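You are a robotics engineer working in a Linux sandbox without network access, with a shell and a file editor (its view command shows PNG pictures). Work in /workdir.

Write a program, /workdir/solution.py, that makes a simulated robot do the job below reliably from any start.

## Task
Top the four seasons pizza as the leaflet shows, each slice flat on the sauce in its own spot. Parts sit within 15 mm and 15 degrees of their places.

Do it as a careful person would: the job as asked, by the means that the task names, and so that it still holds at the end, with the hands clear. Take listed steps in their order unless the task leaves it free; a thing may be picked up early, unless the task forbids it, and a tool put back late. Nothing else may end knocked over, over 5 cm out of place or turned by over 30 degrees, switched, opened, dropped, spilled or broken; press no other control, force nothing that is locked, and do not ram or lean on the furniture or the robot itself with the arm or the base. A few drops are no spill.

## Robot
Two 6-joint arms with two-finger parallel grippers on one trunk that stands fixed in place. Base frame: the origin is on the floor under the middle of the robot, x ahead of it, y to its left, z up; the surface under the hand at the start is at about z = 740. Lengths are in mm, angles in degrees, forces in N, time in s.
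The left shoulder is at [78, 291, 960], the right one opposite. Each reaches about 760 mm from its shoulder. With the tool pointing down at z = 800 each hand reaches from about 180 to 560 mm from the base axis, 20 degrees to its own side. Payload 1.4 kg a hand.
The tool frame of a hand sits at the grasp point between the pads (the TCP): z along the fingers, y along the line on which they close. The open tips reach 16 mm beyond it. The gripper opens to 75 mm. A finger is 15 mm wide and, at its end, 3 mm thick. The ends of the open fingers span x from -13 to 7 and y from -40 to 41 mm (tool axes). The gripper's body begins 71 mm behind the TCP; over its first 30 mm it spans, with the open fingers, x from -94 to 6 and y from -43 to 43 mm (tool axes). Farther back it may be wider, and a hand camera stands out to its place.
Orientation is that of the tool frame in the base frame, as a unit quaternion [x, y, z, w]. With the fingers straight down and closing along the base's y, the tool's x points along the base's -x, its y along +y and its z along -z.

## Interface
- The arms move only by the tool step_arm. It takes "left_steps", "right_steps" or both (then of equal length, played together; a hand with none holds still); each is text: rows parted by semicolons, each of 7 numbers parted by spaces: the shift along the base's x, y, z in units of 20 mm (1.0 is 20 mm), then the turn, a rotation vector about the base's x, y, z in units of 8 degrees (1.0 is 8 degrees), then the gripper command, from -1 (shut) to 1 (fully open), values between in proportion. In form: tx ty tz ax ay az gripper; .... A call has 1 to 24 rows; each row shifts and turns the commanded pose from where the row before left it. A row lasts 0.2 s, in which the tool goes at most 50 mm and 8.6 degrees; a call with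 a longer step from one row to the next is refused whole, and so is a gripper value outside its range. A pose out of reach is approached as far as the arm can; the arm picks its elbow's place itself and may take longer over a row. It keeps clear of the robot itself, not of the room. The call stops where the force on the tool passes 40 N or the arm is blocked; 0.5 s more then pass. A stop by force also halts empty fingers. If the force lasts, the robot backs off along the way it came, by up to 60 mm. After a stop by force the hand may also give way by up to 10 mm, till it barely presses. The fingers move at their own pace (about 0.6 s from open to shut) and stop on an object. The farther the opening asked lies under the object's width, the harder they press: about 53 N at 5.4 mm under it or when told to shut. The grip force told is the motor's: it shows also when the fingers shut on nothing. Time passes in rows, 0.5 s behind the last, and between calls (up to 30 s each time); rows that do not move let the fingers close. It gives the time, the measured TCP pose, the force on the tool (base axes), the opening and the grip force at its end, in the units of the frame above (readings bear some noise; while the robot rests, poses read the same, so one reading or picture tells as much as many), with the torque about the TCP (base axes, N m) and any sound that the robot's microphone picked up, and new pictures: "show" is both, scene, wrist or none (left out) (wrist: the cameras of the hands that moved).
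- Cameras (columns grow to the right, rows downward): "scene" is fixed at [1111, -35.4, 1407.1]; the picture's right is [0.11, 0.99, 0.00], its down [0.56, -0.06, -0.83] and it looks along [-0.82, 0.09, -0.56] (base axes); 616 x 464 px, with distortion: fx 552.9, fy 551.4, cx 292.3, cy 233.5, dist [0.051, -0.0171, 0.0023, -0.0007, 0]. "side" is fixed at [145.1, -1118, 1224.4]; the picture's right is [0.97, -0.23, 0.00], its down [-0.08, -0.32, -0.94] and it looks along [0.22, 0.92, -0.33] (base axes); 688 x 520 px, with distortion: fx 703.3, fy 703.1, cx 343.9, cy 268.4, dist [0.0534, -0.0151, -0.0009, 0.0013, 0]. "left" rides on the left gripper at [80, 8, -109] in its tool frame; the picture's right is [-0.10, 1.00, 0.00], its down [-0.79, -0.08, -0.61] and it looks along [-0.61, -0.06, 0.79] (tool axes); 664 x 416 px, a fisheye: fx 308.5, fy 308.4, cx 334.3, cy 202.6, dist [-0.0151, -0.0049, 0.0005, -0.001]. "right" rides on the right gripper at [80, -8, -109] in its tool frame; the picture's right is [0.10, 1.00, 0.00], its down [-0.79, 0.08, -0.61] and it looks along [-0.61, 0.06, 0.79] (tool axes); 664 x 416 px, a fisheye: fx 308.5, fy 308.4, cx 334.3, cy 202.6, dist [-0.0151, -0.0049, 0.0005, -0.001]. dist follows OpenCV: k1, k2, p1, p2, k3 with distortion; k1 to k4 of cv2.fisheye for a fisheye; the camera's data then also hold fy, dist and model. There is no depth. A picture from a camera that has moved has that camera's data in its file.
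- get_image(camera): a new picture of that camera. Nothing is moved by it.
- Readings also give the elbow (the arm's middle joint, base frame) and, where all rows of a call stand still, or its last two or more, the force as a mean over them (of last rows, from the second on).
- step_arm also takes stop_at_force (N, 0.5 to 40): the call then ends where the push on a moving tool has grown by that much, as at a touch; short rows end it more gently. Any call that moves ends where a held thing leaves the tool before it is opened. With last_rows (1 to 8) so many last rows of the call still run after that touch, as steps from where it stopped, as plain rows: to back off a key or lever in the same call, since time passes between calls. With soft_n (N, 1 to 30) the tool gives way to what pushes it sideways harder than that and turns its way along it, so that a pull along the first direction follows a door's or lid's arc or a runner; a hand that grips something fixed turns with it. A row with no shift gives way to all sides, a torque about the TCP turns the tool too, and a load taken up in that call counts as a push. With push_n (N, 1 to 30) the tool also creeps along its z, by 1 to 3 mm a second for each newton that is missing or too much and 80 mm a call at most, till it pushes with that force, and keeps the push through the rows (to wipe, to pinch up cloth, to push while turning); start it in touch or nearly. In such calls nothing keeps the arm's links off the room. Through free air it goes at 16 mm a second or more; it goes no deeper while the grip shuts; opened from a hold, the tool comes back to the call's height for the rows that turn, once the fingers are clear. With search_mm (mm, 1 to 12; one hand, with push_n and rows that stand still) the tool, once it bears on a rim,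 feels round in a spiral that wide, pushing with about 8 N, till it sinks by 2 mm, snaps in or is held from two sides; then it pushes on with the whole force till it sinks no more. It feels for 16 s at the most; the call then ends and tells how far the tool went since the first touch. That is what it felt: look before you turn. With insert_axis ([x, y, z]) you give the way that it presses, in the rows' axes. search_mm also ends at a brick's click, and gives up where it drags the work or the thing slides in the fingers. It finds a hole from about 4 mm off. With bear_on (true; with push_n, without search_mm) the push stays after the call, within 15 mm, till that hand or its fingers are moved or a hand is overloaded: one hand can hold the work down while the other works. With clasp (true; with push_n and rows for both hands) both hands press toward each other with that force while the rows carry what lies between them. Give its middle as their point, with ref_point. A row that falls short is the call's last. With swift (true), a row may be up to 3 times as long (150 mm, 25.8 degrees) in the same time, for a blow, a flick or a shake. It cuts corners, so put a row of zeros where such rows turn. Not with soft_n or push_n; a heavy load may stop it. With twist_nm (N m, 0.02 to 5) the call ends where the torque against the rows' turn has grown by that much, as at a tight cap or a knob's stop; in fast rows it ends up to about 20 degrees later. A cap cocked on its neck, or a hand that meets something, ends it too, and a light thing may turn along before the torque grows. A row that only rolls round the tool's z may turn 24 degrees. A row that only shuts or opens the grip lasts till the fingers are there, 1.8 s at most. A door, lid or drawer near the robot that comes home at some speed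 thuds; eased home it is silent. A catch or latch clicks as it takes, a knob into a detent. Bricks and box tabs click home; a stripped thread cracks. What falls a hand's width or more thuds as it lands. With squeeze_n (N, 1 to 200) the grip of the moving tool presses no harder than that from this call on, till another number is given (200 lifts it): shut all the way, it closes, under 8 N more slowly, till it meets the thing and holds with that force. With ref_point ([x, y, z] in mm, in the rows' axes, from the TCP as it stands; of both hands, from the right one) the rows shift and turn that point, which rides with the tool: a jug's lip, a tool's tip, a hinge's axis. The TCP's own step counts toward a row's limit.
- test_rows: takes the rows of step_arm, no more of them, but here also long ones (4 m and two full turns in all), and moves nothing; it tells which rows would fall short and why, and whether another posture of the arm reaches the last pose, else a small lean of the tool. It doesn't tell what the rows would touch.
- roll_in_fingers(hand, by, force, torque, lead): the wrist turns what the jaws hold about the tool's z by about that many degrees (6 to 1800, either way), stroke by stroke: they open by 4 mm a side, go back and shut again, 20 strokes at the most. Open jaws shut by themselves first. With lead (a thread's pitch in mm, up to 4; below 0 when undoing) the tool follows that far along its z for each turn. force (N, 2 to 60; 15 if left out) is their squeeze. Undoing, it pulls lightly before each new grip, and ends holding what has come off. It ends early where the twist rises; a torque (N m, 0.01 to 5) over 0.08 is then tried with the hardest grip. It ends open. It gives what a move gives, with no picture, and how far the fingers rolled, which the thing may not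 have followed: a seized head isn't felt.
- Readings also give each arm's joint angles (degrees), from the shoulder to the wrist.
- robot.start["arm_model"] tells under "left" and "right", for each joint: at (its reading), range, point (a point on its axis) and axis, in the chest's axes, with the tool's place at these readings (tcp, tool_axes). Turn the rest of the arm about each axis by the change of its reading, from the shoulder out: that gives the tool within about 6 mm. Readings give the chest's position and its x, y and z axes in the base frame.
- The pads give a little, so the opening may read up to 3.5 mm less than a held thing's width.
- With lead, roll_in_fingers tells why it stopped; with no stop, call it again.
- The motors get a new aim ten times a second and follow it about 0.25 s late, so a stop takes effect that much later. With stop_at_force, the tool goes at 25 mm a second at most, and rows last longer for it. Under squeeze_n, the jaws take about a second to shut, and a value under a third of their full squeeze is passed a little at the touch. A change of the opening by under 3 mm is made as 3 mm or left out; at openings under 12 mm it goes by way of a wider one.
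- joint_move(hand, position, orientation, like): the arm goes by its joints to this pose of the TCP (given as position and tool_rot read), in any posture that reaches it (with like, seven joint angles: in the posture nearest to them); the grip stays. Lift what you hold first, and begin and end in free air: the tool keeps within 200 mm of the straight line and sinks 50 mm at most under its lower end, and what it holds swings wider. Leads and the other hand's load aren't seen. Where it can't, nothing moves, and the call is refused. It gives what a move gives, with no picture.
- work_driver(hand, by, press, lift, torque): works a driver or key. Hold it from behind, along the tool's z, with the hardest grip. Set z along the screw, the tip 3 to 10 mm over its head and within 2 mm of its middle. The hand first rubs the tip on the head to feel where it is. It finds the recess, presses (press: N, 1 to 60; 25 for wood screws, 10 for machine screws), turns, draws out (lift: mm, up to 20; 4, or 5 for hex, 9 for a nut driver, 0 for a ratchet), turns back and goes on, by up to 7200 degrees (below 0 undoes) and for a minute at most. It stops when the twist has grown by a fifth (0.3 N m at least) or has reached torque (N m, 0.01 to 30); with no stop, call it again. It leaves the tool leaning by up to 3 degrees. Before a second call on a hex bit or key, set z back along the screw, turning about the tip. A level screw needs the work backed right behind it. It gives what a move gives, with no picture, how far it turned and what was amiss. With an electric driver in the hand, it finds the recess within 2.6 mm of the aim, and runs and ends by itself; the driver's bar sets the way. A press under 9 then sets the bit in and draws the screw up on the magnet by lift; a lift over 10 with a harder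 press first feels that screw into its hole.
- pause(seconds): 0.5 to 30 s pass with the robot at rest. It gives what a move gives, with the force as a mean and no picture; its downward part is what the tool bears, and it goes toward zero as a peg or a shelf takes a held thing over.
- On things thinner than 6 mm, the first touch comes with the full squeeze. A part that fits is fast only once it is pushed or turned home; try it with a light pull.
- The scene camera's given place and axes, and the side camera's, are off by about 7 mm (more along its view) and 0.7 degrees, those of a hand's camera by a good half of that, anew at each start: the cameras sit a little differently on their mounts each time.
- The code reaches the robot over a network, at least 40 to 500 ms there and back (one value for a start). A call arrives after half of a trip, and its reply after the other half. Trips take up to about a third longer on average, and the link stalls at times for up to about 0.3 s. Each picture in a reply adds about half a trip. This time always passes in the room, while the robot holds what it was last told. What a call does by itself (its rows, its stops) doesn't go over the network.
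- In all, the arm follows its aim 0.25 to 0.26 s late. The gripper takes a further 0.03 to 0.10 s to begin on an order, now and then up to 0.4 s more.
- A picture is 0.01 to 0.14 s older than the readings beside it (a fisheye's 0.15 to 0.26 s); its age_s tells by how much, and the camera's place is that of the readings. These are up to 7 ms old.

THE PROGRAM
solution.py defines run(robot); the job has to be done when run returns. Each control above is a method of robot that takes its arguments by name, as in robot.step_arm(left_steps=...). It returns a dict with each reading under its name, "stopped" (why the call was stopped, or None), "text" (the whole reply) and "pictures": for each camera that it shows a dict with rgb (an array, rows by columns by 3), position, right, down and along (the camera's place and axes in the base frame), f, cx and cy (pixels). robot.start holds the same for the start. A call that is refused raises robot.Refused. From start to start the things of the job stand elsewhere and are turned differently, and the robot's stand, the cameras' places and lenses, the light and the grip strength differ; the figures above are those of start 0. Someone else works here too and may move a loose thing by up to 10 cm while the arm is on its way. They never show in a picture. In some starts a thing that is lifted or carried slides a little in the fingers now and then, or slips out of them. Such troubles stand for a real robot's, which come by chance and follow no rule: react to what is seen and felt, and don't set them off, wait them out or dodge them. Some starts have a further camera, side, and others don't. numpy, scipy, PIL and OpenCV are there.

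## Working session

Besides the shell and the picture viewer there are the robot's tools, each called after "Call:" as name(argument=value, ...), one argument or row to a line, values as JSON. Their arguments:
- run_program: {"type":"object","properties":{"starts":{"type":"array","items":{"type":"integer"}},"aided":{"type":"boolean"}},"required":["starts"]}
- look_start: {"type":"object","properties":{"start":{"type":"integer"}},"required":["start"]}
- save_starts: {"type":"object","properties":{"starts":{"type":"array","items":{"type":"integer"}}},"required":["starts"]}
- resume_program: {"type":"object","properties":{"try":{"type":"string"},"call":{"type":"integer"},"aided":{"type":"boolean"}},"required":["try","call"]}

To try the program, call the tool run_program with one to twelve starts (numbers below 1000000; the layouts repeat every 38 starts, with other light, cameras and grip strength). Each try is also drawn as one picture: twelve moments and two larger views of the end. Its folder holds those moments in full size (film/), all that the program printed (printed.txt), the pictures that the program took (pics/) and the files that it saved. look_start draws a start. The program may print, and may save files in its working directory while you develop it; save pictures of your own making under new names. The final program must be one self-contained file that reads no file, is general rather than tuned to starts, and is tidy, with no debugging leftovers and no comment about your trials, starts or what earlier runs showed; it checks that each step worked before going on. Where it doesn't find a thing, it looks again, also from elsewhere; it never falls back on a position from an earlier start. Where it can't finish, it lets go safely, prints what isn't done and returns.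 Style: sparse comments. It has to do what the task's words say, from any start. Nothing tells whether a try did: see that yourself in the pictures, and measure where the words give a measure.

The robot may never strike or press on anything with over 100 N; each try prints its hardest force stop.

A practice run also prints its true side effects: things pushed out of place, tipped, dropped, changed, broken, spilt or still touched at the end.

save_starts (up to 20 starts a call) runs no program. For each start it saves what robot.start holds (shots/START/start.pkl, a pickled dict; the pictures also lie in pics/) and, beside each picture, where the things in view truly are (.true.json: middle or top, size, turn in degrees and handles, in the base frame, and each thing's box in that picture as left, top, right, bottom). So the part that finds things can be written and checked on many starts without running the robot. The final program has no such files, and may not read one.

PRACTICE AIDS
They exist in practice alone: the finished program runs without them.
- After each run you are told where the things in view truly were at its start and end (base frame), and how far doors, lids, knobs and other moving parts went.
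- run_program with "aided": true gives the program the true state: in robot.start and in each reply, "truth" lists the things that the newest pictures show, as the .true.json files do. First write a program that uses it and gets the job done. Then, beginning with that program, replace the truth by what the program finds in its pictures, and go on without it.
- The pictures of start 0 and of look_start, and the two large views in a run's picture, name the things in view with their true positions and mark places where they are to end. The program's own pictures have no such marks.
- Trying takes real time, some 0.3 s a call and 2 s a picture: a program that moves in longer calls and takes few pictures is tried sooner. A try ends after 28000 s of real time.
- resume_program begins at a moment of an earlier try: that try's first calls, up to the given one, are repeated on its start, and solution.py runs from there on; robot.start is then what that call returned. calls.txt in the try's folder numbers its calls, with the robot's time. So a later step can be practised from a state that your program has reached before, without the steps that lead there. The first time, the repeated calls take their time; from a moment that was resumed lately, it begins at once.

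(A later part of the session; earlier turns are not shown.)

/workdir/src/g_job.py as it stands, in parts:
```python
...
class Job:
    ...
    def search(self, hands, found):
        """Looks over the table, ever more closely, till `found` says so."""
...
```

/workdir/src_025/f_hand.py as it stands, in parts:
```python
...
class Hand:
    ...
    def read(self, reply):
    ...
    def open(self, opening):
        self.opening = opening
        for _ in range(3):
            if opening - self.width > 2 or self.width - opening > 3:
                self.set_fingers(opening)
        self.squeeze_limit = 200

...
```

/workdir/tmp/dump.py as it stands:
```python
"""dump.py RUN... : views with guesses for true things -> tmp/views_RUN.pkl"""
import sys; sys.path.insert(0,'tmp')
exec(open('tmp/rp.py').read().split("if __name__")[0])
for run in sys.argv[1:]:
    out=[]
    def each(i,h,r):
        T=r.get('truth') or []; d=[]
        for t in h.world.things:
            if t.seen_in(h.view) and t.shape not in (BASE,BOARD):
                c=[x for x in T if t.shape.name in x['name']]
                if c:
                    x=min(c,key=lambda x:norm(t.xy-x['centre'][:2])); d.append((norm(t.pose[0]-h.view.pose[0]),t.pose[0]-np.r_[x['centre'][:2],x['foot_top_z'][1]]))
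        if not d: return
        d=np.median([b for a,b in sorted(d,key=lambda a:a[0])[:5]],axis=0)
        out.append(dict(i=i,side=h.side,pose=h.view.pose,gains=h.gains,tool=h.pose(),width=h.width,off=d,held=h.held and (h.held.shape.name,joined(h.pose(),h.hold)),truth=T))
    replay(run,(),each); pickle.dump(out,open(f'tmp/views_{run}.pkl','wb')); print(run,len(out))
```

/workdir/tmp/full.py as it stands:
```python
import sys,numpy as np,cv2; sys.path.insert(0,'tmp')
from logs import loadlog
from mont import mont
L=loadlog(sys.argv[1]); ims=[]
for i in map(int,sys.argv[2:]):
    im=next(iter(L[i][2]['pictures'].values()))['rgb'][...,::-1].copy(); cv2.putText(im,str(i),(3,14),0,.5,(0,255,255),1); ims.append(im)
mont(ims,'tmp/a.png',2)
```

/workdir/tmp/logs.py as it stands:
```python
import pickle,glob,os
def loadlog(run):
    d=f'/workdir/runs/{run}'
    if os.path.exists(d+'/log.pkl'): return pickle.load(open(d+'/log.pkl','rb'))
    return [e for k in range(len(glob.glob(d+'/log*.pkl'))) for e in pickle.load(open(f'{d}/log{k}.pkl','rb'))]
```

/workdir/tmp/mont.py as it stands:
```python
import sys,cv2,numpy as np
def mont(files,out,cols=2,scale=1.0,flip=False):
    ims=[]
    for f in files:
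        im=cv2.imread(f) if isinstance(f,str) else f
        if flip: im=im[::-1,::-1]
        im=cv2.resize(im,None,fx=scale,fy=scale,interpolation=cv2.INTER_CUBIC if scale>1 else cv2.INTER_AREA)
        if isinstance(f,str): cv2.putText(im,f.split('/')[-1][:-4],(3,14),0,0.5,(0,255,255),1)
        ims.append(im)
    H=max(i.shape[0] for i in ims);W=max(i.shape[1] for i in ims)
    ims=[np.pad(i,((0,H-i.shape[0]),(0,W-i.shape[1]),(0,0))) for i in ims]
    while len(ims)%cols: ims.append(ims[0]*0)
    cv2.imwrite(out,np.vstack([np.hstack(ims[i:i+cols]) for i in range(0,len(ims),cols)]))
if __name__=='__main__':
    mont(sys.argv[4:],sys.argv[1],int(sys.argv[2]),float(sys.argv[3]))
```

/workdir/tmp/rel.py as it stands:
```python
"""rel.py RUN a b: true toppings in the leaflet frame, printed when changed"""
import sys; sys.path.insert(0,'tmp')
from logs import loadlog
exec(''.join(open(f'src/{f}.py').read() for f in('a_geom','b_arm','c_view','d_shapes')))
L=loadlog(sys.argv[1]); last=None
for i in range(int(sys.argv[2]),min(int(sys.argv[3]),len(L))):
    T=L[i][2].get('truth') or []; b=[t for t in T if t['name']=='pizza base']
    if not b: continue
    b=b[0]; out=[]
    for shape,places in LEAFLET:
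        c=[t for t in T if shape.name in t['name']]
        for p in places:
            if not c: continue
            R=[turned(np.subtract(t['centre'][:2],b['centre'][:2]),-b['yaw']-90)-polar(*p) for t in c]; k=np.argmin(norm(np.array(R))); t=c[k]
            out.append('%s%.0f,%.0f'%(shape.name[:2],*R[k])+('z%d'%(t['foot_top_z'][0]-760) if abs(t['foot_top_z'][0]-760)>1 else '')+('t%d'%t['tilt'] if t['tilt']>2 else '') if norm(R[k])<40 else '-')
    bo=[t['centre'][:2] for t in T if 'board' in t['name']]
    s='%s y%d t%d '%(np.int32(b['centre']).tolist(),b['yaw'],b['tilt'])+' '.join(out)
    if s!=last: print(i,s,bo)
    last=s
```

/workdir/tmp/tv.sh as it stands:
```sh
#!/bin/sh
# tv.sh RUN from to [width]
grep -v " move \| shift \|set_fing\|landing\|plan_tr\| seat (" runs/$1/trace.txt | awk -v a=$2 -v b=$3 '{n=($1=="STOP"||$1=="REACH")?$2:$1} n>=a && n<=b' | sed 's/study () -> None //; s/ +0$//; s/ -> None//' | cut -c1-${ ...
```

```bash
cd /workdir; cat > tmp/tw.sh <<'EOF'
#!/bin/sh
# tw.sh RUN a b : full trace without noise
grep -v "landing\| seat (" runs/$1/trace.txt | awk -v a=$2 -v b=$3 '{n=($1=="STOP"||$1=="REACH")?$2:$1} n>=a && n<=b' | sed 's/study () -> None //; s/ +0$//; s/ -> None//; s/set_fingers/sf/; s/ +1$//; s/ -> True//' | cut -c1-${4:-140}
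EOF
chmod +x tmp/tw.sh; tmp/tw.sh 025_start5 66 110; cat tmp/tr.py
```

```text
67 118s R tom(-3,-2,0) mus(-3,-3,-0,-1) mus(-4,-3,0,-2) bas(-6,-3,0,-0) moz(-6,-3,1)
67 118s search ((L R) f) (toma[212, 368, 752] toma[382, 253, 755] toma[485, 292, 755] mush[471, 190, 755] mush[391, 188, 755] mush[310, 186,
67 118s plan_transfer (toma[382, 253, 755] spot[34, 34] (L R)) -> (L 14 g20) 
67 123s move ([300,-420,900,0,0]) [0.1,-1.2,1.3]
68 126s move ([382.1,252.6,792.0,-4.0,14.0] [382.1,252.6,777.0,-4.0,14.0]) [2.9,-4.0,7.0]
71 127s L tom(-3,-3,0) mus(-3,-3,0,-1) mus(-4,-3,0,-2) boa bas(-7,-3,0,-0) moz(-6,-3,1)
71 127s plan_transfer (toma[382, 252, 755] spot[34, 34] (L)) -> (L 14 g20) 
71 130s move ([381.9,251.9,759.1,-3.8,14.0]) [0.6,-1.2,3.9]
72 131s move ([381.9,251.9,759.1,-3.8,14.0]) [2.0,-0.3,4.8]
73 132s move ([381.9,251.9,759.1,-3.8,14.0]) [2.2,-0.9,3.0]
74 133s move ([381.9,251.9,759.1,-3.8,14.0]) [0.1,-0.8,1.5]
71 133s shift ([381.9,251.9,759.1,-3.8,14.0] 2) -> 1.7  +4
75 135s move ([381.9,251.9,746.6,-3.8,14.0]) [0.3,-0.0,-0.8]
75 135s shift ([381.9,251.9,746.6,-3.8,14.0]) -> 0.8 
76 136s sf (41.3) w41.0 F0.9
77 137s sf (41.6) w41.0 F0.8
78 138s sf (50.3) w50.0 F0.1
79 139s sf (43.4) w43.3 F1.1
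76 139s pinch (39.5) w43.3 F1.1 +4
80 141s move ([381.9,251.9,792.0,-3.8,14.0]) [0.7,-1.3,4.4]
81 142s sf (43.9) w43.0 F0.1
82 144s sf (43.9) w43.0 F0.0
83 145s sf (48.5) w48.0 F0.1
86 146s L tom(-3,-2,0) mus(-3,-3,0,-1) mus(-4,-3,0,-2) boa bas(-7,-3,0,-0) moz(-6,-3,1)
67 146s pick (toma[382, 253, 755] spot[34, 34])  +19
86 146s search ((L R) f) (toma[213, 368, 752] toma[382, 252, 755] toma[485, 291, 755] mush[471, 189, 755] mush[391, 188, 755] mush[310, 186,
86 146s plan_transfer (toma[485, 291, 755] spot[34, 34] (L R)) -> (L 14 g-30) 
86 149s move ([484.8,291.0,792.0,5.2,14.0] [484.8,291.0,777.0,5.2,14.0]) [1.9,1.7,3.5]
89 151s L tom(-2,-4,0) mus(-3,-4,-0,-1)
89 151s plan_transfer (toma[485, 291, 755] spot[34, 34] (L)) -> (L 14 g-30) 
89 154s move ([484.6,290.7,759.2,5.4,14.0]) [1.8,-0.8,1.0]
90 155s move ([484.6,290.7,759.2,5.4,14.0]) [-0.9,0.1,-0.9]
89 155s shift ([484.6,290.7,759.2,5.4,14.0] 2) -> 1.3  +2
91 157s move ([484.6,290.7,746.7,5.4,14.0]) [-1.2,-0.7,-7.1]
92 158s move ([484.6,290.7,746.7,5.4,14.0]) [-1.2,-0.5,-6.9]
91 158s shift ([484.6,290.7,746.7,5.4,14.0]) -> 7.1  +2
93 160s move ([484.6,290.7,792.0,5.4,14.0]) [0.1,-0.2,1.5]
96 161s L tom(-2,-4,0) mus(-3,-4,-0,-1)
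86 161s pick (toma[485, 291, 755] spot[34, 34])  +10
96 161s search ((L R) f) (toma[213, 367, 752] toma[382, 252, 755] toma[485, 291, 755] mush[471, 189, 755] mush[391, 188, 755] mush[310, 186,
96 161s plan_transfer (toma[213, 367, 752] spot[34, 34] (L R)) -> (L -12 g10) 
96 168s move ([212.9,367.5,792.0,20.6,-12.0] [212.9,367.5,777.0,20.6,-12.0]) [0.5,-1.7,1.4]
99 169s L tom(-3,-1,1) mus(-4,-3,0,-2)
99 169s plan_transfer (toma[213, 368, 752] spot[34, 34] (L)) -> (L 36 g100) 
99 177s move ([212.9,367.5,792.0,20.6,-12.0] [212.6,367.8,792.0,110.7,36.0] [212.6,367.8,777.0,110.7,36.0]) [1.7,-0.1,1.3]
102 178s L tom(-4,-1,1)
102 178s plan_transfer (toma[212, 368, 752] spot[34, 34] (L)) -> (L -12 g40) 
102 185s move ([212.6,367.8,792.0,110.7,36.0] [212.4,367.9,792.0,50.8,-12.0] [212.4,367.9,777.0,50.8,-12.0]) [2.1,-0.9,0.8]
105 186s L tom(-3,-1,1) tom(-3,-2,0) mus(-3,-4,-0,-1) mus(-3,-3,0,-1) mus(-3,-3,0,-2)
105 186s plan_transfer (toma[213, 368, 752] spot[34, 34] (L)) -> (L -12 g40) 
105 191s move ([212.9,368.2,756.3,50.9,-12.0]) [-0.3,0.4,0.4]
105 191s shift ([212.9,368.2,756.3,50.9,-12.0] 2) -> 0.7 
106 192s move ([212.9,368.2,743.8,50.9,-12.0]) [0.1,0.1,0.5]
106 192s shift ([212.9,368.2,743.8,50.9,-12.0]) -> 0.5 
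107 193s sf (41.3) w41.0 F0.1
108 195s sf (38.8) w38.3 F1.2
107 195s pinch (39.5) w38.3 F1.2 +2
109 197s move ([212.9,368.2,792.0,50.9,-12.0]) [-0.7,-0.5,0.3]
96 197s pick (toma[213, 367, 752] spot[34, 34]) -> L  +14
110 204s move ([425.3,-20.4,792.0,-129.1,-12.0] [425.3,-20.4,778.4,-129.1,-12.0]) [1.7,-2.0,4.1] F1.6 +2
110 214s place (L spot[34, 34])  +10
import sys,pickle,numpy as np
L=__import__('logs').loadlog(sys.argv[1])
name=sys.argv[2]
for i in range(int(sys.argv[3]),int(sys.argv[4])+1):
    n,kw,r=L[i]
    print(i,n[:4],[ (np.round(t['centre'],1).tolist(),t.get('size'),t['tilt'],t['yaw']) for t in r.get('truth',[]) if name in t['name']])
```

```bash
cd /workdir; python3 tmp/full.py 025_start5 70 88 98 104; tmp/tw.sh 025_start5 250 300 130 | grep -v "move (\[.*792"
```

```text
250 429s R boa(-6,-3,-1) bas(-6,-3,0,0) moz(-6,-3,1) tom(-6,-4,1) tom(-5,-4,0) mus(-6,-3,1,-1) cou(-5,-2,-0)
250 432s move ([420.0,-300.0,860.0,0.0,8.0]) [0.9,0.3,0.2]
253 434s R oli(-8,-4,1) boa bas(-6,-3,0,-0) moz(-6,-3,1) tom(-6,-4,1) tom(-5,-3,1) tom(-5,-4,0) mus(-6,-4,1,-0) mus(-6,-3,1,-1) mu
250 434s search ((R L) f) (oliv[408, -311, 756] oliv[307, -315, 755] oliv[257, -317, 755] oliv[358, -314, 755] cour[380, -392, 755
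253 434s plan_transfer (cour[380, -392, 755] spot[-37, -75] (R L)) -> (R 14 g-20) 
256 439s R oli(-8,-4,1) oli(-9,-3,0) cou(-8,-4,-0)
256 439s plan_transfer (cour[380, -392, 755] spot[-37, -75] (R)) -> (R 14 g-20) 
256 441s move ([379.7,-392.0,758.9,-19.8,14.0]) [0.9,-0.1,0.7]
256 441s shift ([379.7,-392.0,758.9,-19.8,14.0] 2) -> 1.2 
257 443s move ([379.7,-392.0,746.4,-19.8,14.0]) [-0.3,-0.4,-1.5]
258 444s move ([379.7,-392.0,746.4,-19.8,14.0]) [-0.2,0.0,-1.5]
257 444s shift ([379.7,-392.0,746.4,-19.8,14.0]) -> 1.5  +2
259 445s sf (37.8) w38.2 F0.7
260 446s sf (38.8) w38.2 F0.2
261 447s sf (44.8) w45.0 F0.0
262 448s sf (37.9) w38.2 F0.7
263 450s sf (38.8) w38.2 F0.5
264 451s sf (47.4) w47.2 F0.0
265 452s sf (40.6) w40.3 F0.8
266 453s sf (40.9) w40.3 F0.6
267 454s sf (49.5) w49.3 F0.0
268 455s sf (42.5) w42.4 F1.2
259 455s pinch (36.0) w42.4 F1.2 +10
270 458s sf (43.0) w42.2 F0.0
271 459s sf (43.0) w42.2 F0.0
272 460s sf (45.0) w45.4 F0.0
275 462s R oli(-8,-4,1) boa oli(-9,-3,1) cou(-8,-4,-0)
253 462s pick (cour[380, -392, 755] spot[-37, -75])  +22
275 462s search ((R L) f) (oliv[408, -311, 756] oliv[307, -315, 755] oliv[257, -316, 755] oliv[357, -312, 756] cour[380, -392, 755
275 462s plan_transfer (cour[380, -392, 755] spot[-37, -75] (R L)) -> (R 14 g10) 
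278 467s R oli(-8,-4,1) boa moz(-6,-3,1) mus(-6,-4,1,-0) oli(-9,-2,0) oli(-8,-3,0) mus(-6,-3,1,-1) cou(-6,-2,0) cou(-8,-4,-0)
278 467s plan_transfer (cour[380, -392, 755] spot[-37, -75] (R)) -> (R 14 g10) 
278 470s move ([380.0,-391.7,759.0,10.4,14.0]) [2.7,0.1,1.8]
279 471s move ([380.0,-391.7,759.0,10.4,14.0]) [0.9,-1.5,0.3]
278 471s shift ([380.0,-391.7,759.0,10.4,14.0] 2) -> 1.8  +2
280 472s move ([380.0,-391.7,746.5,10.4,14.0]) [-0.7,-0.0,-0.9]
280 472s shift ([380.0,-391.7,746.5,10.4,14.0]) -> 1.2 
281 473s sf (37.8) w38.3 F0.1
282 474s sf (36.2) w35.4 F1.7
281 474s pinch (36.0) w35.4 F1.7 +2
284 478s sf (36.0) w35.3 F0.1
285 478s sf (36.0) w35.3 F0.1
286 480s sf (45.0) w45.4 F0.0
289 481s R oli(-8,-4,1) boa moz(-6,-3,1) mus(-6,-4,1,0) oli(-9,-2,0) oli(-8,-3,0) mus(-6,-3,1,-1) mus(-5,-4,0,-0) cou(-6,-3,0) cou
275 481s pick (cour[380, -392, 755] spot[-37, -75])  +14
289 481s search ((R L) f) (oliv[408, -311, 756] oliv[307, -313, 755] oliv[257, -315, 755] oliv[358, -312, 755] cour[379, -391, 755
289 481s plan_transfer (cour[379, -391, 755] spot[-37, -75] (R L)) -> (R 14 g-50) 
292 487s R oli(-8,-4,0) oli(-8,-3,0) cou(-8,-4,0) cou(-10,-3,-0)
292 487s plan_transfer (cour[379, -392, 755] spot[-37, -75] (R)) -> (R 14 g-50) 
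292 490s move ([379.2,-391.6,759.1,-49.7,14.0]) [2.0,-0.9,1.4]
293 491s move ([379.2,-391.6,759.1,-49.7,14.0]) [-1.0,0.0,0.1]
292 491s shift ([379.2,-391.6,759.1,-49.7,14.0] 2) -> 1.0  +2
294 493s move ([379.2,-391.6,746.6,-49.7,14.0]) [0.1,-0.2,-1.2]
294 493s shift ([379.2,-391.6,746.6,-49.7,14.0]) -> 1.3 
295 494s sf (37.8) w37.4 F0.6
296 495s sf (38.0) w37.4 F0.1
297 496s sf (44.8) w44.4 F0.1
298 498s sf (37.9) w37.4 F0.2
299 499s sf (35.2) w34.8 F2.4
295 499s pinch (36.0) w34.8 F2.4 +5
289 501s pick (cour[379, -391, 755] spot[-37, -75]) -> R  +12
```

View /workdir/tmp/a.png

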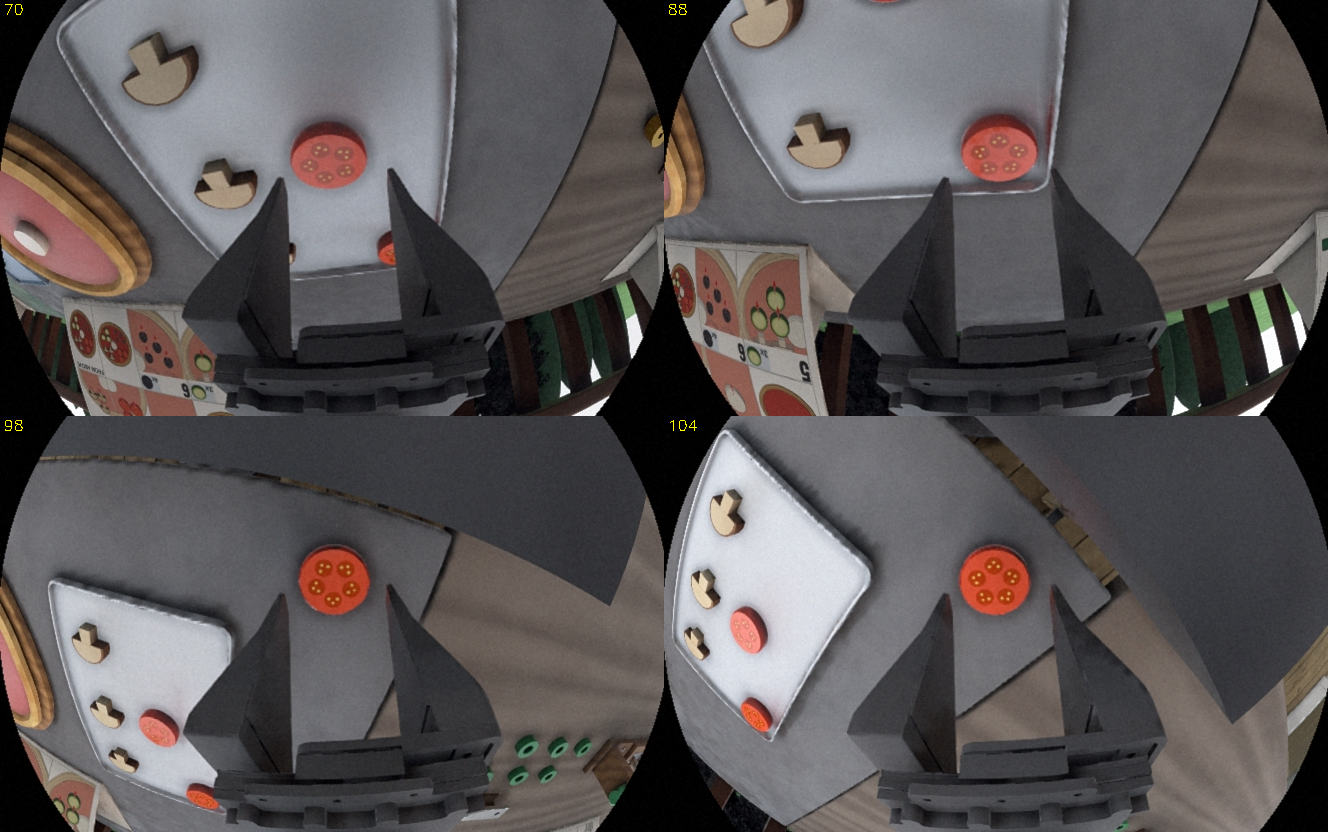

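```bash
cd /workdir; cat > tmp/touch.py <<'EOF'
import sys,re,glob,numpy as np
for f in sorted(glob.glob('runs/02[3-9]*/trace.txt')+glob.glob('runs/03*/trace.txt')):
    L=open(f).read().split('\n'); out=[]; picks=[]; side='?'
    for k,l in enumerate(L):
        if ' study ' in l: side=l.split('None ')[1][0]
        if ' shut ' in l:
            m=[x for x in L[:k] if ' move ' in x][-1]
            a=re.findall(r'\[([^\]]*)\]',m); st=np.array(a[-2].split(','),float); mi=np.array(a[-1].split(','),float)
            out.append('%s%.1f(p%d)'%(side,st[2]-mi[2]-(st[2]+4.5),st[4]))
        if ' pinch ' in l:
            m=[x for x in L[:k] if ' move ' in x][-1]; n=int(l.split()[0]); first=[x for x in L[:k] if x.startswith('%d '%n) and 'set_fingers' in x][0]
            a=re.findall(r'\[([^\]]*)\]',m); st=np.array(a[-2].split(','),float); mi=np.array(a[-1].split(','),float)
            picks.append('%s%.1f:%s'%(side,2.5-mi[2],re.search(r'F([\d.]+)',first).group(1)))
    print(f.split('/')[1],'sauce contact',*out); print('    est tip height:F',*picks)
EOF
python3 tmp/touch.py
```

```text
023_start11 sauce contact R0.2(p31)
    est tip height:F R1.6:0.0 L3.6:0.1 L2.9:0.0 L2.7:0.0 L2.4:0.0 L1.6:0.0 L2.8:0.0 L2.7:0.0 L1.6:0.0 R2.9:0.0 R3.3:1.1 R2.9:0.0 R3.0:0.1 R2.6:0.0 R2.6:0.0 R1.8:0.0 R2.3:0.1
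023_start37 sauce contact R1.1(p14) L1.0(p14) L0.7(p14) L1.4(p14) L1.0(p14) L1.1(p14)
    est tip height:F R2.1:0.0 L3.2:0.0 L2.7:0.1
024_start30 sauce contact L0.9(p26) R0.6(p36) R-0.1(p14) L0.2(p14) L1.6(p14)
    est tip height:F R2.9:0.4 L2.4:0.0 L3.0:0.0 L2.6:0.1 L1.8:0.0 L2.4:0.0 L2.5:0.0 R3.4:0.4 R3.9:0.0 R4.2:0.0 R2.6:0.1 R2.3:0.0 R3.2:0.2 R3.2:0.1 L2.1:0.0 R2.7:0.2 L2.3:0.0 L1.9:0.1 R2.4:0.0 R2.7:0.0 L3.8:0.0 L2.1:0.0 R2.6:0.1 L2.1:0.0 L2.2:0.4 R2.8:0.0 L2.2:0.1 L3.4:0.0 R3.0:0.0 L2.8:0.0 R2.9:0.2 L2.6:0.5
024_start37 sauce contact R-1.8(p20) L1.1(p14) L1.0(p14) L0.6(p14) L1.4(p14)
    est tip height:F R1.4:0.3 L3.0:0.1 L2.6:0.3 L2.8:0.1 L3.0:0.1 L2.8:0.1 L3.4:1.0 L2.8:0.2 R2.9:0.1 R2.8:0.3 R2.6:0.0 R2.6:0.5 R2.8:0.1 R2.2:0.4 R1.7:0.5
025_start15 sauce contact L0.3(p31) L1.1(p14) L0.7(p14)
    est tip height:F R2.7:0.0 L2.9:0.1 L2.7:0.1 L2.7:0.0 L3.1:0.0 L2.9:1.1 L3.1:0.0 L3.2:0.5 R2.5:0.1 R2.6:0.1 R3.1:0.0 R2.2:0.0 R3.0:0.0 R2.7:0.1 R3.4:0.5 L3.2:0.1
025_start28 sauce contact R-0.3(p14) R0.5(p14) L0.7(p20) R0.7(p14) R0.8(p14) R0.5(p14) R1.7(p14) R0.9(p14) R0.5(p14) R0.9(p14)
    est tip height:F R2.0:0.2 L2.0:0.2 L2.7:0.1 L3.1:0.1 L3.0:0.0 L2.2:0.1 L2.5:0.0 R3.7:0.0 R3.7:0.0 R2.8:0.1 R2.5:0.0 R2.0:0.1 R2.4:0.0 R3.0:0.0
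025_start31 sauce contact R1.0(p31)
    est tip height:F R2.5:0.1 L3.0:0.1 L2.9:0.0 L1.9:0.1 L1.9:0.2 L3.4:0.1 L2.4:0.1 R3.6:0.0 R3.6:0.0 R3.6:0.0 R2.2:0.1 R2.4:0.1 R2.2:0.0 L2.9:0.1 L2.6:0.1 R1.6:0.1 L3.7:0.0 L2.3:0.2
025_start5 sauce contact L0.8(p14) R0.1(p14)
    est tip height:F R2.9:0.1 L3.3:0.9 L2.0:0.1 L3.0:0.7 L2.7:0.0 L3.5:0.2 L3.3:0.3 L3.0:0.2 R3.4:0.1 R4.0:0.7 R3.4:0.1 R3.7:0.6 R3.3:0.1 R2.7:0.1 R2.5:0.2 R2.9:0.1 R3.0:0.0 R3.1:0.2
```

```bash
cd /workdir; python3 tmp/rel.py 025_start31 262 470 | cut -c1-150 | awk 'NR%1==0' | head -70; tmp/tv.sh 025_start31 285 460 120 | grep -v "search\|pinch"
```

```text
262 [543, 60, 761] y-87 t0 mo-2,0 to-3,-4 to-2,-1 to-0,-0 mu-0,2 mu-1,-1 mu3,-0 co-1,-1 co-0,-0 co-3,3 - - - - [[612.0, 49.0]]
285 [543, 60, 761] y-87 t0 mo-2,0 to-3,-4 to-2,-1 to-0,-0 mu-0,2 mu-1,-1 mu3,-0 co-1,-1 co-0,-0 co-3,3 ol1,-0z15 - ol25,-25z15 - [[612.0, 49.0]]
286 [543, 60, 761] y-87 t0 mo-2,0 to-3,-4 to-2,-1 to-0,-0 mu-0,2 mu-1,-1 mu3,-0 co-1,-1 co-0,-0 co-3,3 ol1,-0z14 - ol25,-25z14 - [[612.0, 49.0]]
288 [543, 60, 761] y-87 t0 mo-2,0 to-3,-4 to-2,-1 to-0,-0 mu-0,2 mu-1,-1 mu3,-0 co-1,-1 co-0,-0 co-3,3 ol2,1z14 - ol26,-24z14 - [[612.0, 49.0]]
289 [543, 60, 761] y-87 t0 mo-2,0 to-3,-4 to-2,-1 to-0,-0 mu-0,2 mu-1,-1 mu3,-0 co-1,-1 co-0,-0 co-3,3 ol3,2z16 - ol27,-23z16 - [[612.0, 49.0]]
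290 [543, 60, 761] y-87 t0 mo-2,0 to-3,-4 to-2,-1 to-0,-0 mu-0,2 mu-1,-1 mu3,-0 co-1,-1 co-0,-0 co-3,3 ol3,2 - ol27,-23 - [[612.0, 49.0]]
291 [543, 60, 761] y-87 t0 mo-2,0 to-3,-4 to-2,-1 to-0,-0 mu-0,2 mu-1,-1 mu3,-0 co-1,-1 co-0,-0 co-3,3 ol3,3z3 - ol27,-22z3 - [[612.0, 49.0]]
292 [543, 60, 761] y-87 t0 mo-2,0 to-3,-4 to-2,-1 to-0,-0 mu-0,2 mu-1,-1 mu3,-0 co-1,-1 co-0,-0 co-3,3 ol4,3z2 - ol28,-22z2 - [[612.0, 49.0]]
293 [543, 60, 761] y-87 t0 mo-2,0 to-3,-4 to-2,-1 to-0,-0 mu-0,2 mu-1,-1 mu3,-0 co-1,-1 co-0,-0 co-3,3 ol4,3 - ol28,-22 - [[612.0, 49.0]]
309 [543, 60, 761] y-87 t0 mo-2,0 to-3,-4 to-2,-1 to-0,-0 mu-0,2 mu-1,-1 mu3,-0 co-1,-1 co-0,-0 co-3,3 ol4,3 ol2,-1z15 ol30,17z15 - [[612.0, 49.0]]
312 [543, 60, 761] y-87 t0 mo-2,0 to-3,-4 to-2,-1 to-0,-0 mu-0,2 mu-1,-1 mu3,-0 co-1,-1 co-0,-0 co-3,3 ol4,3 ol3,-0z18 ol28,-22 - [[612.0, 49.0]]
313 [543, 60, 761] y-87 t0 mo-2,0 to-3,-4 to-2,-1 to-0,-0 mu-0,2 mu-1,-1 mu3,-0 co-1,-1 co-0,-0 co-3,3 ol4,3 ol2,-0z15 ol30,18z15 - [[612.0, 49.0]]
314 [543, 60, 761] y-87 t0 mo-2,0 to-3,-4 to-2,-1 to-0,-0 mu-0,2 mu-1,-1 mu3,-0 co-1,-1 co-0,-0 co-3,3 ol4,3 ol1,4z18 ol28,-22 - [[612.0, 49.0]]
315 [543, 60, 761] y-87 t0 mo-2,0 to-3,-4 to-2,-1 to-0,-0 mu-0,2 mu-1,-1 mu3,-0 co-1,-1 co-0,-0 co-3,3 ol4,3 ol1,2z13 ol29,20z13 - [[612.0, 49.0]]
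316 [543, 60, 761] y-87 t0 mo-2,0 to-3,-4 to-2,-1 to-0,-0 mu-0,2 mu-1,-1 mu3,-0 co-1,-1 co-0,-0 co-3,3 ol4,3 ol1,2z17 ol29,20z17 - [[612.0, 49.0]]
317 [543, 60, 761] y-87 t0 mo-2,0 to-3,-4 to-2,-1 to-0,-0 mu-0,2 mu-1,-1 mu3,-0 co-1,-1 co-0,-0 co-3,3 ol4,3 ol1,2 ol29,20 - [[612.0, 49.0]]
318 [543, 60, 761] y-87 t0 mo-2,0 to-3,-3 to-2,-1 to-0,-0 mu-0,2 mu-1,-1 mu3,-0 co-2,-1 co-0,-0 co-3,3 ol4,3 ol1,2 ol29,20 - [[612.0, 49.0]]
337 [543, 60, 761] y-87 t0 mo-2,0 to-3,-3 to-2,-1 to-0,-0 mu-0,2 mu-1,-1 mu3,-0 co-2,-1 co-0,-0 co-3,3 ol4,3 ol1,2 ol0,-0z14 ol19,28z14 [[612.0, 49.0]
340 [543, 60, 761] y-87 t0 mo-2,0 to-3,-3 to-2,-1 to-0,-0 mu-0,2 mu-1,-1 mu3,-0 co-2,-1 co-0,-0 co-3,3 ol4,3 ol1,2 ol1,1z16 ol20,29z16 [[612.0, 49.0]]
341 [543, 60, 761] y-87 t0 mo-2,0 to-3,-3 to-2,-1 to-0,-0 mu-0,2 mu-1,-1 mu3,-0 co-2,-1 co-0,-0 co-3,3 ol4,3 ol1,2 ol3,3z17 ol21,31z17 [[612.0, 49.0]]
342 [543, 60, 761] y-87 t0 mo-2,0 to-3,-3 to-2,-1 to-0,-0 mu-0,3 mu-1,-1 mu3,-0 co-2,-1 co-0,-0 co-3,3 ol4,3 ol1,2 ol3,3 ol21,31 [[612.0, 49.0]]
343 [543, 60, 761] y-87 t0 mo-2,0 to-3,-3 to-2,-1 to-0,-0 mu-0,2 mu-1,-1 mu3,-0 co-2,-1 co-0,-0 co-3,3 ol4,3 ol1,2 ol3,3 ol21,31 [[612.0, 49.0]]
354 [543, 60, 761] y-87 t0 mo-2,0 to-3,-4 to-2,-1 to-0,-0 mu-0,2 mu-1,-1 mu3,-0 co-1,-1 co-0,-0 co-3,3 ol4,3 ol1,2 ol3,3 ol21,31 [[612.0, 49.0]]
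355 [543, 59, 761] y-87 t0 mo-1,1 to-2,-3 to-2,0 to-0,1 mu1,3 mu0,0 mu3,1 co-1,0 co-0,-0 co-3,3 ol4,3 ol1,2 ol3,3 ol21,31 [[612.0, 49.0]]
356 [543, 60, 761] y-87 t0 mo-1,0 to-2,-4 to-2,-1 to-0,-0 mu1,2 mu0,-1 mu3,-0 co-1,-1 co-0,-1 co-3,2 ol4,2 ol1,1 ol3,3 ol21,31 [[612.0, 49.0]]
357 [543, 60, 761] y-87 t0 mo-1,0 to-2,-4 to-2,-1 to-0,-0 mu1,2 mu0,-1 mu3,-0 co-1,-1 co-0,-1 co-3,2 ol4,2 ol1,2 ol3,3 ol21,31 [[612.0, 49.0]]
359 [543, 60, 761] y-87 t0 mo-1,0 to-2,-4 to-2,-1 to-0,-0 mu1,2 mu0,-1 mu3,-0 co-1,-1 co-0,-1 co-3,2 ol4,2 ol1,1z28 ol3,3 ol21,31 [[612.0, 49.0]]
360 [543, 60, 761] y-87 t0 mo-1,0 to-2,-4 to-2,-1 to-0,-0 mu1,2 mu0,-1 mu3,-0 co-1,-1 co-0,-1 co-3,2 ol4,2 ol-0,2z16 ol3,3 ol21,31 [[612.0, 49.0]]
361 [543, 60, 761] y-87 t0 mo-1,0 to-2,-4 to-2,-1 to-0,-0 mu1,2 mu0,-1 mu3,-0 co-1,-1 co-0,-1 co-3,2 ol4,2 ol-1,2z16 ol3,3 ol21,31 [[612.0, 49.0]]
363 [543, 60, 761] y-87 t0 mo-1,0 to-2,-4 to-2,-1 to-0,-0 mu1,2 mu0,-1 mu3,-0 co-1,-1 co-0,-1 co-3,2 ol4,2 ol-0,1z15 ol3,3 ol21,31 [[612.0, 49.0]]
364 [543, 60, 761] y-87 t0 mo-1,0 to-2,-4 to-2,-1 to-0,-0 mu1,2 mu0,-1 mu3,-0 co-1,-1 co-0,-1 co-3,2 ol4,2 ol1,1z17 ol3,3 ol21,31 [[612.0, 49.0]]
365 [543, 60, 761] y-87 t0 mo-1,0 to-2,-4 to-2,-1 to-0,-0 mu1,2 mu0,-1 mu3,-0 co-1,-1 co-0,-1 co-3,2 ol4,2 ol1,1 ol3,3 ol21,31 [[612.0, 49.0]]
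379 [543, 60, 761] y-87 t0 mo-1,0 to-2,-4 to-2,-1 to-0,-0 mu1,2 mu0,-1 mu3,-0 co-1,-1 co-0,-1 co-3,2 ol4,2 ol1,1 ol3,3 ol-1,-1z15 [[612.0, 49.0]]
382 [543, 60, 761] y-87 t0 mo-1,0 to-2,-4 to-2,-1 to-0,-0 mu1,2 mu0,-1 mu3,-0 co-1,-1 co-0,-1 co-3,2 ol4,2 ol1,1 ol3,3 ol0,-1z16 [[612.0, 49.0]]
383 [543, 60, 761] y-87 t0 mo-1,0 to-2,-4 to-2,-1 to-0,-0 mu1,2 mu0,-1 mu3,-0 co-1,-1 co-0,-1 co-3,2 ol4,2 ol1,1 ol3,3 ol0,-1 [[612.0, 49.0]]
395 [543, 60, 761] y-87 t0 mo-1,0 to-2,-4 to-2,-1 to-0,-0 mu1,2 mu0,-1 mu3,-0 co-1,-1 co-0,-1 co-3,3 ol4,2 ol1,1 ol3,3 ol0,-1 [[612.0, 49.0]]
396 [543, 60, 761] y-87 t0 mo-1,0 to-2,-4 to-2,-1 to-0,-0 mu1,2 mu0,-1 mu3,-0 co-1,-1 co-0,-1 co-1,4z28 ol4,2 ol1,1 ol3,3 ol0,-1 [[612.0, 49.0]]
397 [543, 60, 761] y-87 t0 mo-1,0 to-2,-4 to-2,-1 to-0,-0 mu1,2 mu0,-1 mu3,-0 co-1,-1 co-0,-1 co0,3z13 ol4,2 ol1,1 ol3,3 ol0,-1 [[612.0, 49.0]]
400 [543, 60, 761] y-87 t0 mo-1,0 to-2,-4 to-2,-1 to-0,-0 mu1,2 mu0,-1 mu3,-0 co-1,-1 co-0,-1 co2,4z16 ol4,2 ol1,1 ol3,3 ol0,-1 [[612.0, 49.0]]
402 [543, 60, 761] y-87 t0 mo-1,0 to-2,-4 to-2,-1 to-0,-0 mu1,2 mu0,-1 mu3,-0 co-1,-1 co-0,-1 co0,2z12 ol4,2 ol1,1 ol3,3 ol0,-1 [[612.0, 49.0]]
403 [543, 60, 761] y-87 t0 mo-1,0 to-2,-4 to-2,-1 to-0,-0 mu1,2 mu0,-1 mu3,-0 co-1,-1 co-0,-1 co1,3z13 ol4,2 ol1,1 ol3,3 ol0,-1 [[612.0, 49.0]]
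404 [543, 60, 761] y-87 t0 mo-1,0 to-2,-4 to-2,-1 to-0,-0 mu1,2 mu0,-1 mu3,-0 co-1,-1 co-0,-1 co3,4 ol4,2 ol1,1 ol3,3 ol0,-1 [[612.0, 49.0]]
407 [543, 59, 761] y-87 t0 mo-1,1 to-2,-3 to-2,0 to-0,1 mu1,3 mu0,0 mu3,1 co-1,0 co-0,-0 co3,5 ol4,3 ol1,2 ol3,3 ol0,-0 [[612.0, 49.0]]
423 [543, 59, 761] y-87 t0 mo-1,1 to-2,-3 to-2,0 to-0,1 mu1,3 mu0,0 mu3,1 co-1,0 co-0,-0 co3,5 ol4,3 ol1,2 ol5,2z28 ol0,-0 [[612.0, 49.0]]
424 [543, 59, 761] y-87 t0 mo-1,1 to-2,-3 to-2,0 to-0,1 mu1,3 mu0,0 mu3,1 co-1,0 co-0,-0 co3,5 ol4,3 ol1,2 ol6,2z20 ol0,-0 [[612.0, 49.0]]
427 [543, 59, 761] y-87 t0 mo-1,1 to-2,-3 to-2,0 to-0,1 mu1,3 mu0,0 mu3,1 co-1,0 co-0,-0 co3,5 ol4,3 ol1,2 ol3,1z18 ol0,-0 [[612.0, 49.0]]
428 [543, 59, 761] y-87 t0 mo-1,1 to-2,-3 to-2,0 to-0,1 mu1,3 mu0,0 mu3,1 co-1,0 co-0,-0 co3,5 ol4,3 ol1,2 ol4,2z19 ol0,-0 [[612.0, 49.0]]
429 [543, 59, 761] y-87 t0 mo-1,1 to-2,-3 to-2,0 to-0,1 mu1,3 mu0,0 mu3,1 co-1,0 co-0,-0 co3,5 ol4,3 ol1,2 ol2,2z17 ol0,-0 [[612.0, 49.0]]
430 [543, 59, 761] y-87 t0 mo-1,1 to-2,-3 to-2,0 to-0,1 mu1,3 mu0,0 mu3,1 co-1,0 co-0,-0 co3,5 ol4,3 ol1,2 ol2,2 ol0,-0 [[612.0, 49.0]]
440 [544, 59, 761] y-87 t0 mo-2,0 to-3,-3 to-3,0 to-1,1 mu-0,3 mu-1,-1 mu2,1 co-2,-1 co-1,-0 co2,4 ol4,3 ol-0,2 ol1,2 ol-1,-0 [[612.0, 49.0]]
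442 [542, 60, 761] y-87 t0 mo-1,0 to-2,-4 to-2,-1 to-0,-0 mu1,2 mu0,-1 mu3,-0 co-1,-1 co-0,-0 co3,4 ol4,2 ol1,1 ol2,2 ol-1,-0 [[612.0, 49.0]]
443 [542, 60, 761] y-87 t0 mo-1,0 to-2,-4 to-2,-1 to-0,-0 mu1,2 mu0,-1 mu3,-0 co-1,-1 co-0,-0 co3,4 ol4,2 ol1,1 ol2,2 ol0,-1 [[612.0, 49.0]]
444 [542, 60, 761] y-87 t0 mo-1,0 to-2,-4 to-2,-1 to-0,-0 mu1,2 mu0,-1 mu3,-0 co-1,-1 co-0,-0 co3,4 ol4,2 ol1,1 ol2,2 ol1,-1 [[612.0, 49.0]]
445 [541, 60, 761] y-87 t0 mo-1,0 to-2,-3 to-2,0 to-0,-0 mu-0,3 mu-1,-1 mu3,1 co-1,-1 co-0,-0 co3,5 ol4,3 ol1,2 ol2,2 ol1,-0 [[612.0, 49.0]]
446 [542, 60, 761] y-87 t0 mo-2,0 to-3,-4 to-2,-1 to-0,-0 mu-0,2 mu-1,-1 mu3,-0 co-2,-1 co-1,-0 co3,4 ol4,3 ol-0,1 ol2,2 ol1,-1 [[612.0, 49.0]]
447 [542, 60, 761] y-87 t0 mo-2,0 to-3,-4 to-2,-1 to-0,-0 mu-0,2 mu-1,-1 mu3,-0 co-2,-1 co-1,-0 co3,4 ol4,3 ol1,1 ol2,2 ol1,-1 [[612.0, 49.0]]
448 [542, 60, 761] y-87 t0 mo-2,0 to-3,-4 to-2,-1 to-0,-0 mu-0,2 mu-1,-1 mu3,-0 co-2,-1 co-1,-0 co3,4 ol4,3 ol1,1 ol2,2 ol3,-2z29 [[612.0, 49.0]]
449 [542, 60, 761] y-87 t0 mo-2,0 to-3,-4 to-2,-1 to-0,-0 mu-0,2 mu-1,-1 mu3,-0 co-2,-1 co-1,-0 co3,4 ol4,3 ol1,1 ol2,2 ol0,-0z15 [[612.0, 49.0]]
450 [542, 60, 761] y-87 t0 mo-2,0 to-3,-4 to-2,-1 to-0,-0 mu-0,2 mu-1,-1 mu3,-0 co-2,-1 co-1,-0 co3,4 ol4,3 ol1,1 ol2,2 ol-1,1z14 [[612.0, 49.0]]
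452 [542, 60, 761] y-87 t0 mo-2,0 to-3,-4 to-2,-1 to-0,-0 mu-0,2 mu-1,-1 mu3,-0 co-2,-1 co-1,-0 co3,4 ol4,3 ol1,1 ol2,2 ol0,-0 [[612.0, 49.0]]
453 [542, 60, 761] y-87 t0 mo-2,0 to-3,-4 to-2,-1 to-0,-0 mu-0,2 mu-1,-1 mu2,-0 co-2,-1 co-1,-0 co3,4 ol4,3 ol-0,1 ol2,2 ol0,-0 [[612.0, 49.0]]
462 [600, 49, 761] y-87 t0 mo-2,0 to-4,-4 to-4,-1 to-2,1 mu-1,2 mu-2,-1 mu2,-0 co-1,-1 co-1,-0 co4,4 ol4,2 ol1,1 ol1,1 ol1,-1 [[612.0, 49.0]]
463 [609, 48, 761] y-87 t0 mo-3,0 to-4,-3 to-4,0 to-2,1 mu-2,3 mu-3,-1 mu1,-0 co-2,-1 co-1,-0 co3,4 ol4,2 ol-0,1 ol1,1 ol1,-0 [[612.0, 49.0]]
464 [609, 48, 761] y-87 t0 mo-3,0 to-4,-3 to-4,0 to-2,1 mu-2,3 mu-2,-1 mu1,-0 co-2,-1 co-1,-0 co3,4 ol4,2 ol-0,1 ol1,1 ol1,-0 [[612.0, 49.0]]
288 516s R boa(-7,-3,-1) bas(-6,-3,0,-1) moz(-5,-4,1) tom(-5,-3,1) tom(-6,-4,1) mus(-6,-3,1,0) mus(-6,-3,1,-0) mus(-7,-3
297 528s R boa(-7,-3,-1) bas(-6,-3,0,-1) moz(-5,-3,1) tom(-5,-3,1) tom(-6,-4,1) mus(-6,-3,1,0) mus(-6,-3,1,-0) mus(-7,-3
285 528s place (R spot[-35, 35])  +12
300 535s R boa oli(-7,-3,1) moz(-5,-4,1) tom(-6,-4,1) mus(-6,-3,1,0) mus(-6,-3,1,-0) cou(-6,-3,1) cou(-5,-3,0) cou(-6,-3
297 550s pick (oliv[526, -185, 756] spot[-31, 78]) -> R  +12
312 556s R bas(-6,-3,0,-1) moz(-5,-4,1) tom(-5,-4,1) tom(-5,-4,1) tom(-6,-4,1) mus(-6,-3,1,0) mus(-7,-3,1,1) cou(-6,-3,0
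322 570s R bas(-6,-3,0,-1) moz(-5,-4,1) tom(-5,-5,1) tom(-5,-4,1) tom(-6,-4,1) mus(-5,-3,1,0) mus(-7,-4,1,1) cou(-5,-3,0
309 570s place (R spot[-31, 78])  +13
325 577s R boa oli(-7,-3,0) oli(-7,-4,0) cou(-6,-4,1)
322 594s pick (oliv[426, -181, 755] spot[-59, 59]) -> R  +15
340 600s R bas(-6,-4,0,-1) moz(-5,-4,1) tom(-5,-5,1) tom(-5,-4,1) mus(-6,-4,1,0) mus(-6,-4,1,-0) mus(-7,-4,1,1) cou(-6,-
348 610s R boa(-7,-4,-1) bas(-6,-4,0,-1) moz(-5,-4,1) tom(-5,-5,1) tom(-5,-4,1) tom(-6,-4,1) mus(-6,-4,1,0) mus(-6,-4,1,
337 610s place (R spot[-59, 59])  +11
352 621s L boa(-7,-3,-1) bas(-6,-3,0,-1) moz(-6,-4,1) tom(-5,-5,1) tom(-6,-4,1) mus(-6,-3,1,0) mus(-6,-3,1,-0) mus(-7,-3
348 633s pick (oliv[501, 133, 773] spot[-31, 78]) -> L  +12
363 636s L boa(-7,-3,-1) bas(-6,-3,0,-1) moz(-7,-4,1) tom(-6,-4,1) tom(-6,-4,1) mus(-7,-3,1,-1) mus(-7,-3,1,-0) mus(-7,-
370 645s L boa(-7,-3,-1) bas(-6,-3,0,-1) moz(-7,-4,1) tom(-6,-4,1) tom(-6,-4,1) mus(-7,-3,1,-1) mus(-7,-3,1,-0) mus(-7,-
360 645s place (L spot[-31, 78])  +10
374 654s L oli(-7,-4,0)
370 664s pick (oliv[376, -180, 755] spot[-78, 31]) -> L  +9
382 670s L bas(-7,-4,0,-1) tom(-7,-3,1) tom(-6,-3,1) mus(-8,-3,1,-1) cou(-7,-2,1) oli(-6,-3,0) oli(-5,-4,0) oli(-9,-2,2)
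388 678s L boa(-8,-3,-1) bas(-7,-3,0,-1) moz(-7,-3,1) tom(-7,-3,1) tom(-6,-3,1) tom(-7,-4,1) mus(-8,-3,1,-1) cou(-7,-2,1
379 678s place (L spot[-78, 31])  +9
392 688s R bas(-7,-3,0,-1) moz(-7,-3,1) tom(-7,-3,1) tom(-7,-3,1) cou(-7,-2,1) cou(-7,-3,1) oli(-6,-3,1) cou(-9,-3,4) ol
388 696s pick (cour[455, 26, 777] spot[-75, -37]) -> R  +9
400 699s R bas(-7,-3,0,-1) moz(-7,-3,1) cou(-8,-2,1) oli(-6,-3,1) oli(-8,-3,2) Hcou(-9,-5,4)
411 714s R bas(-7,-2,0,-1) moz(-7,-3,1) tom(-7,-3,1) tom(-7,-4,1) cou(-8,-2,1) cou(-7,-3,1) oli(-6,-2,1) oli(-7,-2,0) co
397 714s place (R spot[-75, -37])  +14
415 724s L bas(-7,-2,0,-1) moz(-7,-3,1) tom(-6,-3,1) mus(-8,-3,1,-1) mus(-8,-3,1,-0) mus(-8,-3,1,-0) cou(-8,-2,1) cou(-8
411 736s pick (oliv[477, 116, 772] spot[-59, 59]) -> L  +13
427 739s L bas(-7,-3,0,-1) moz(-7,-4,1) tom(-6,-4,1) mus(-8,-3,1,-1) mus(-8,-3,1,-0) mus(-8,-3,1,-0) cou(-8,-2,1) cou(-8
435 750s L bas(-7,-3,0,-1) moz(-7,-4,1) tom(-6,-4,1) mus(-8,-3,1,-1) mus(-8,-3,1,-0) mus(-8,-3,1,-0) cou(-8,-2,1) cou(-8
424 750s place (L spot[-59, 59])  +11
438 757s L bas(-7,-3,0,-1) moz(-7,-4,1) tom(-7,-4,1) tom(-7,-4,1) mus(-8,-3,1,-1) mus(-8,-3,1,-0) mus(-8,-3,1,-0) cou(-7
435 773s pick (oliv[457, 83, 772] spot[-78, 31]) -> L  +14
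452 776s L bas(-6,-4,0,-1) moz(-5,-4,1) tom(-5,-4,1) mus(-6,-3,1,0) mus(-6,-3,1,0) mus(-7,-3,1,0) cou(-6,-3,1) cou(-6,-3
457 783s L bas(-6,-4,0,-1) moz(-5,-4,1) tom(-5,-4,1) tom(-6,-4,1) mus(-6,-3,1,0) mus(-6,-3,1,0) mus(-6,-3,1,0) cou(-6,-3
449 783s place (L spot[-78, 31])  +8
460 789s L boa(-8,-3,-1) bas(-6,-4,0,-1) moz(-5,-4,1) tom(-5,-4,1) tom(-6,-4,1) mus(-6,-3,1,0) mus(-6,-3,1,0) mus(-6,-3,
460 805s push ([603.8,45.6]) -> True  +7
460 808s seat_base ()  +10
```

```bash
cd /workdir; (python3 tmp/dump.py 025_start28 025_start5 024_start37 > /tmp/y1.txt 2>&1 &
python3 tmp/dump.py 025_start31 025_start15 024_start30 > /tmp/y2.txt 2>&1; wait); cat /tmp/y1.txt /tmp/y2.txt
```

```text
025_start28 97
025_start5 62
024_start37 57
025_start31 66
025_start15 60
024_start30 122
```

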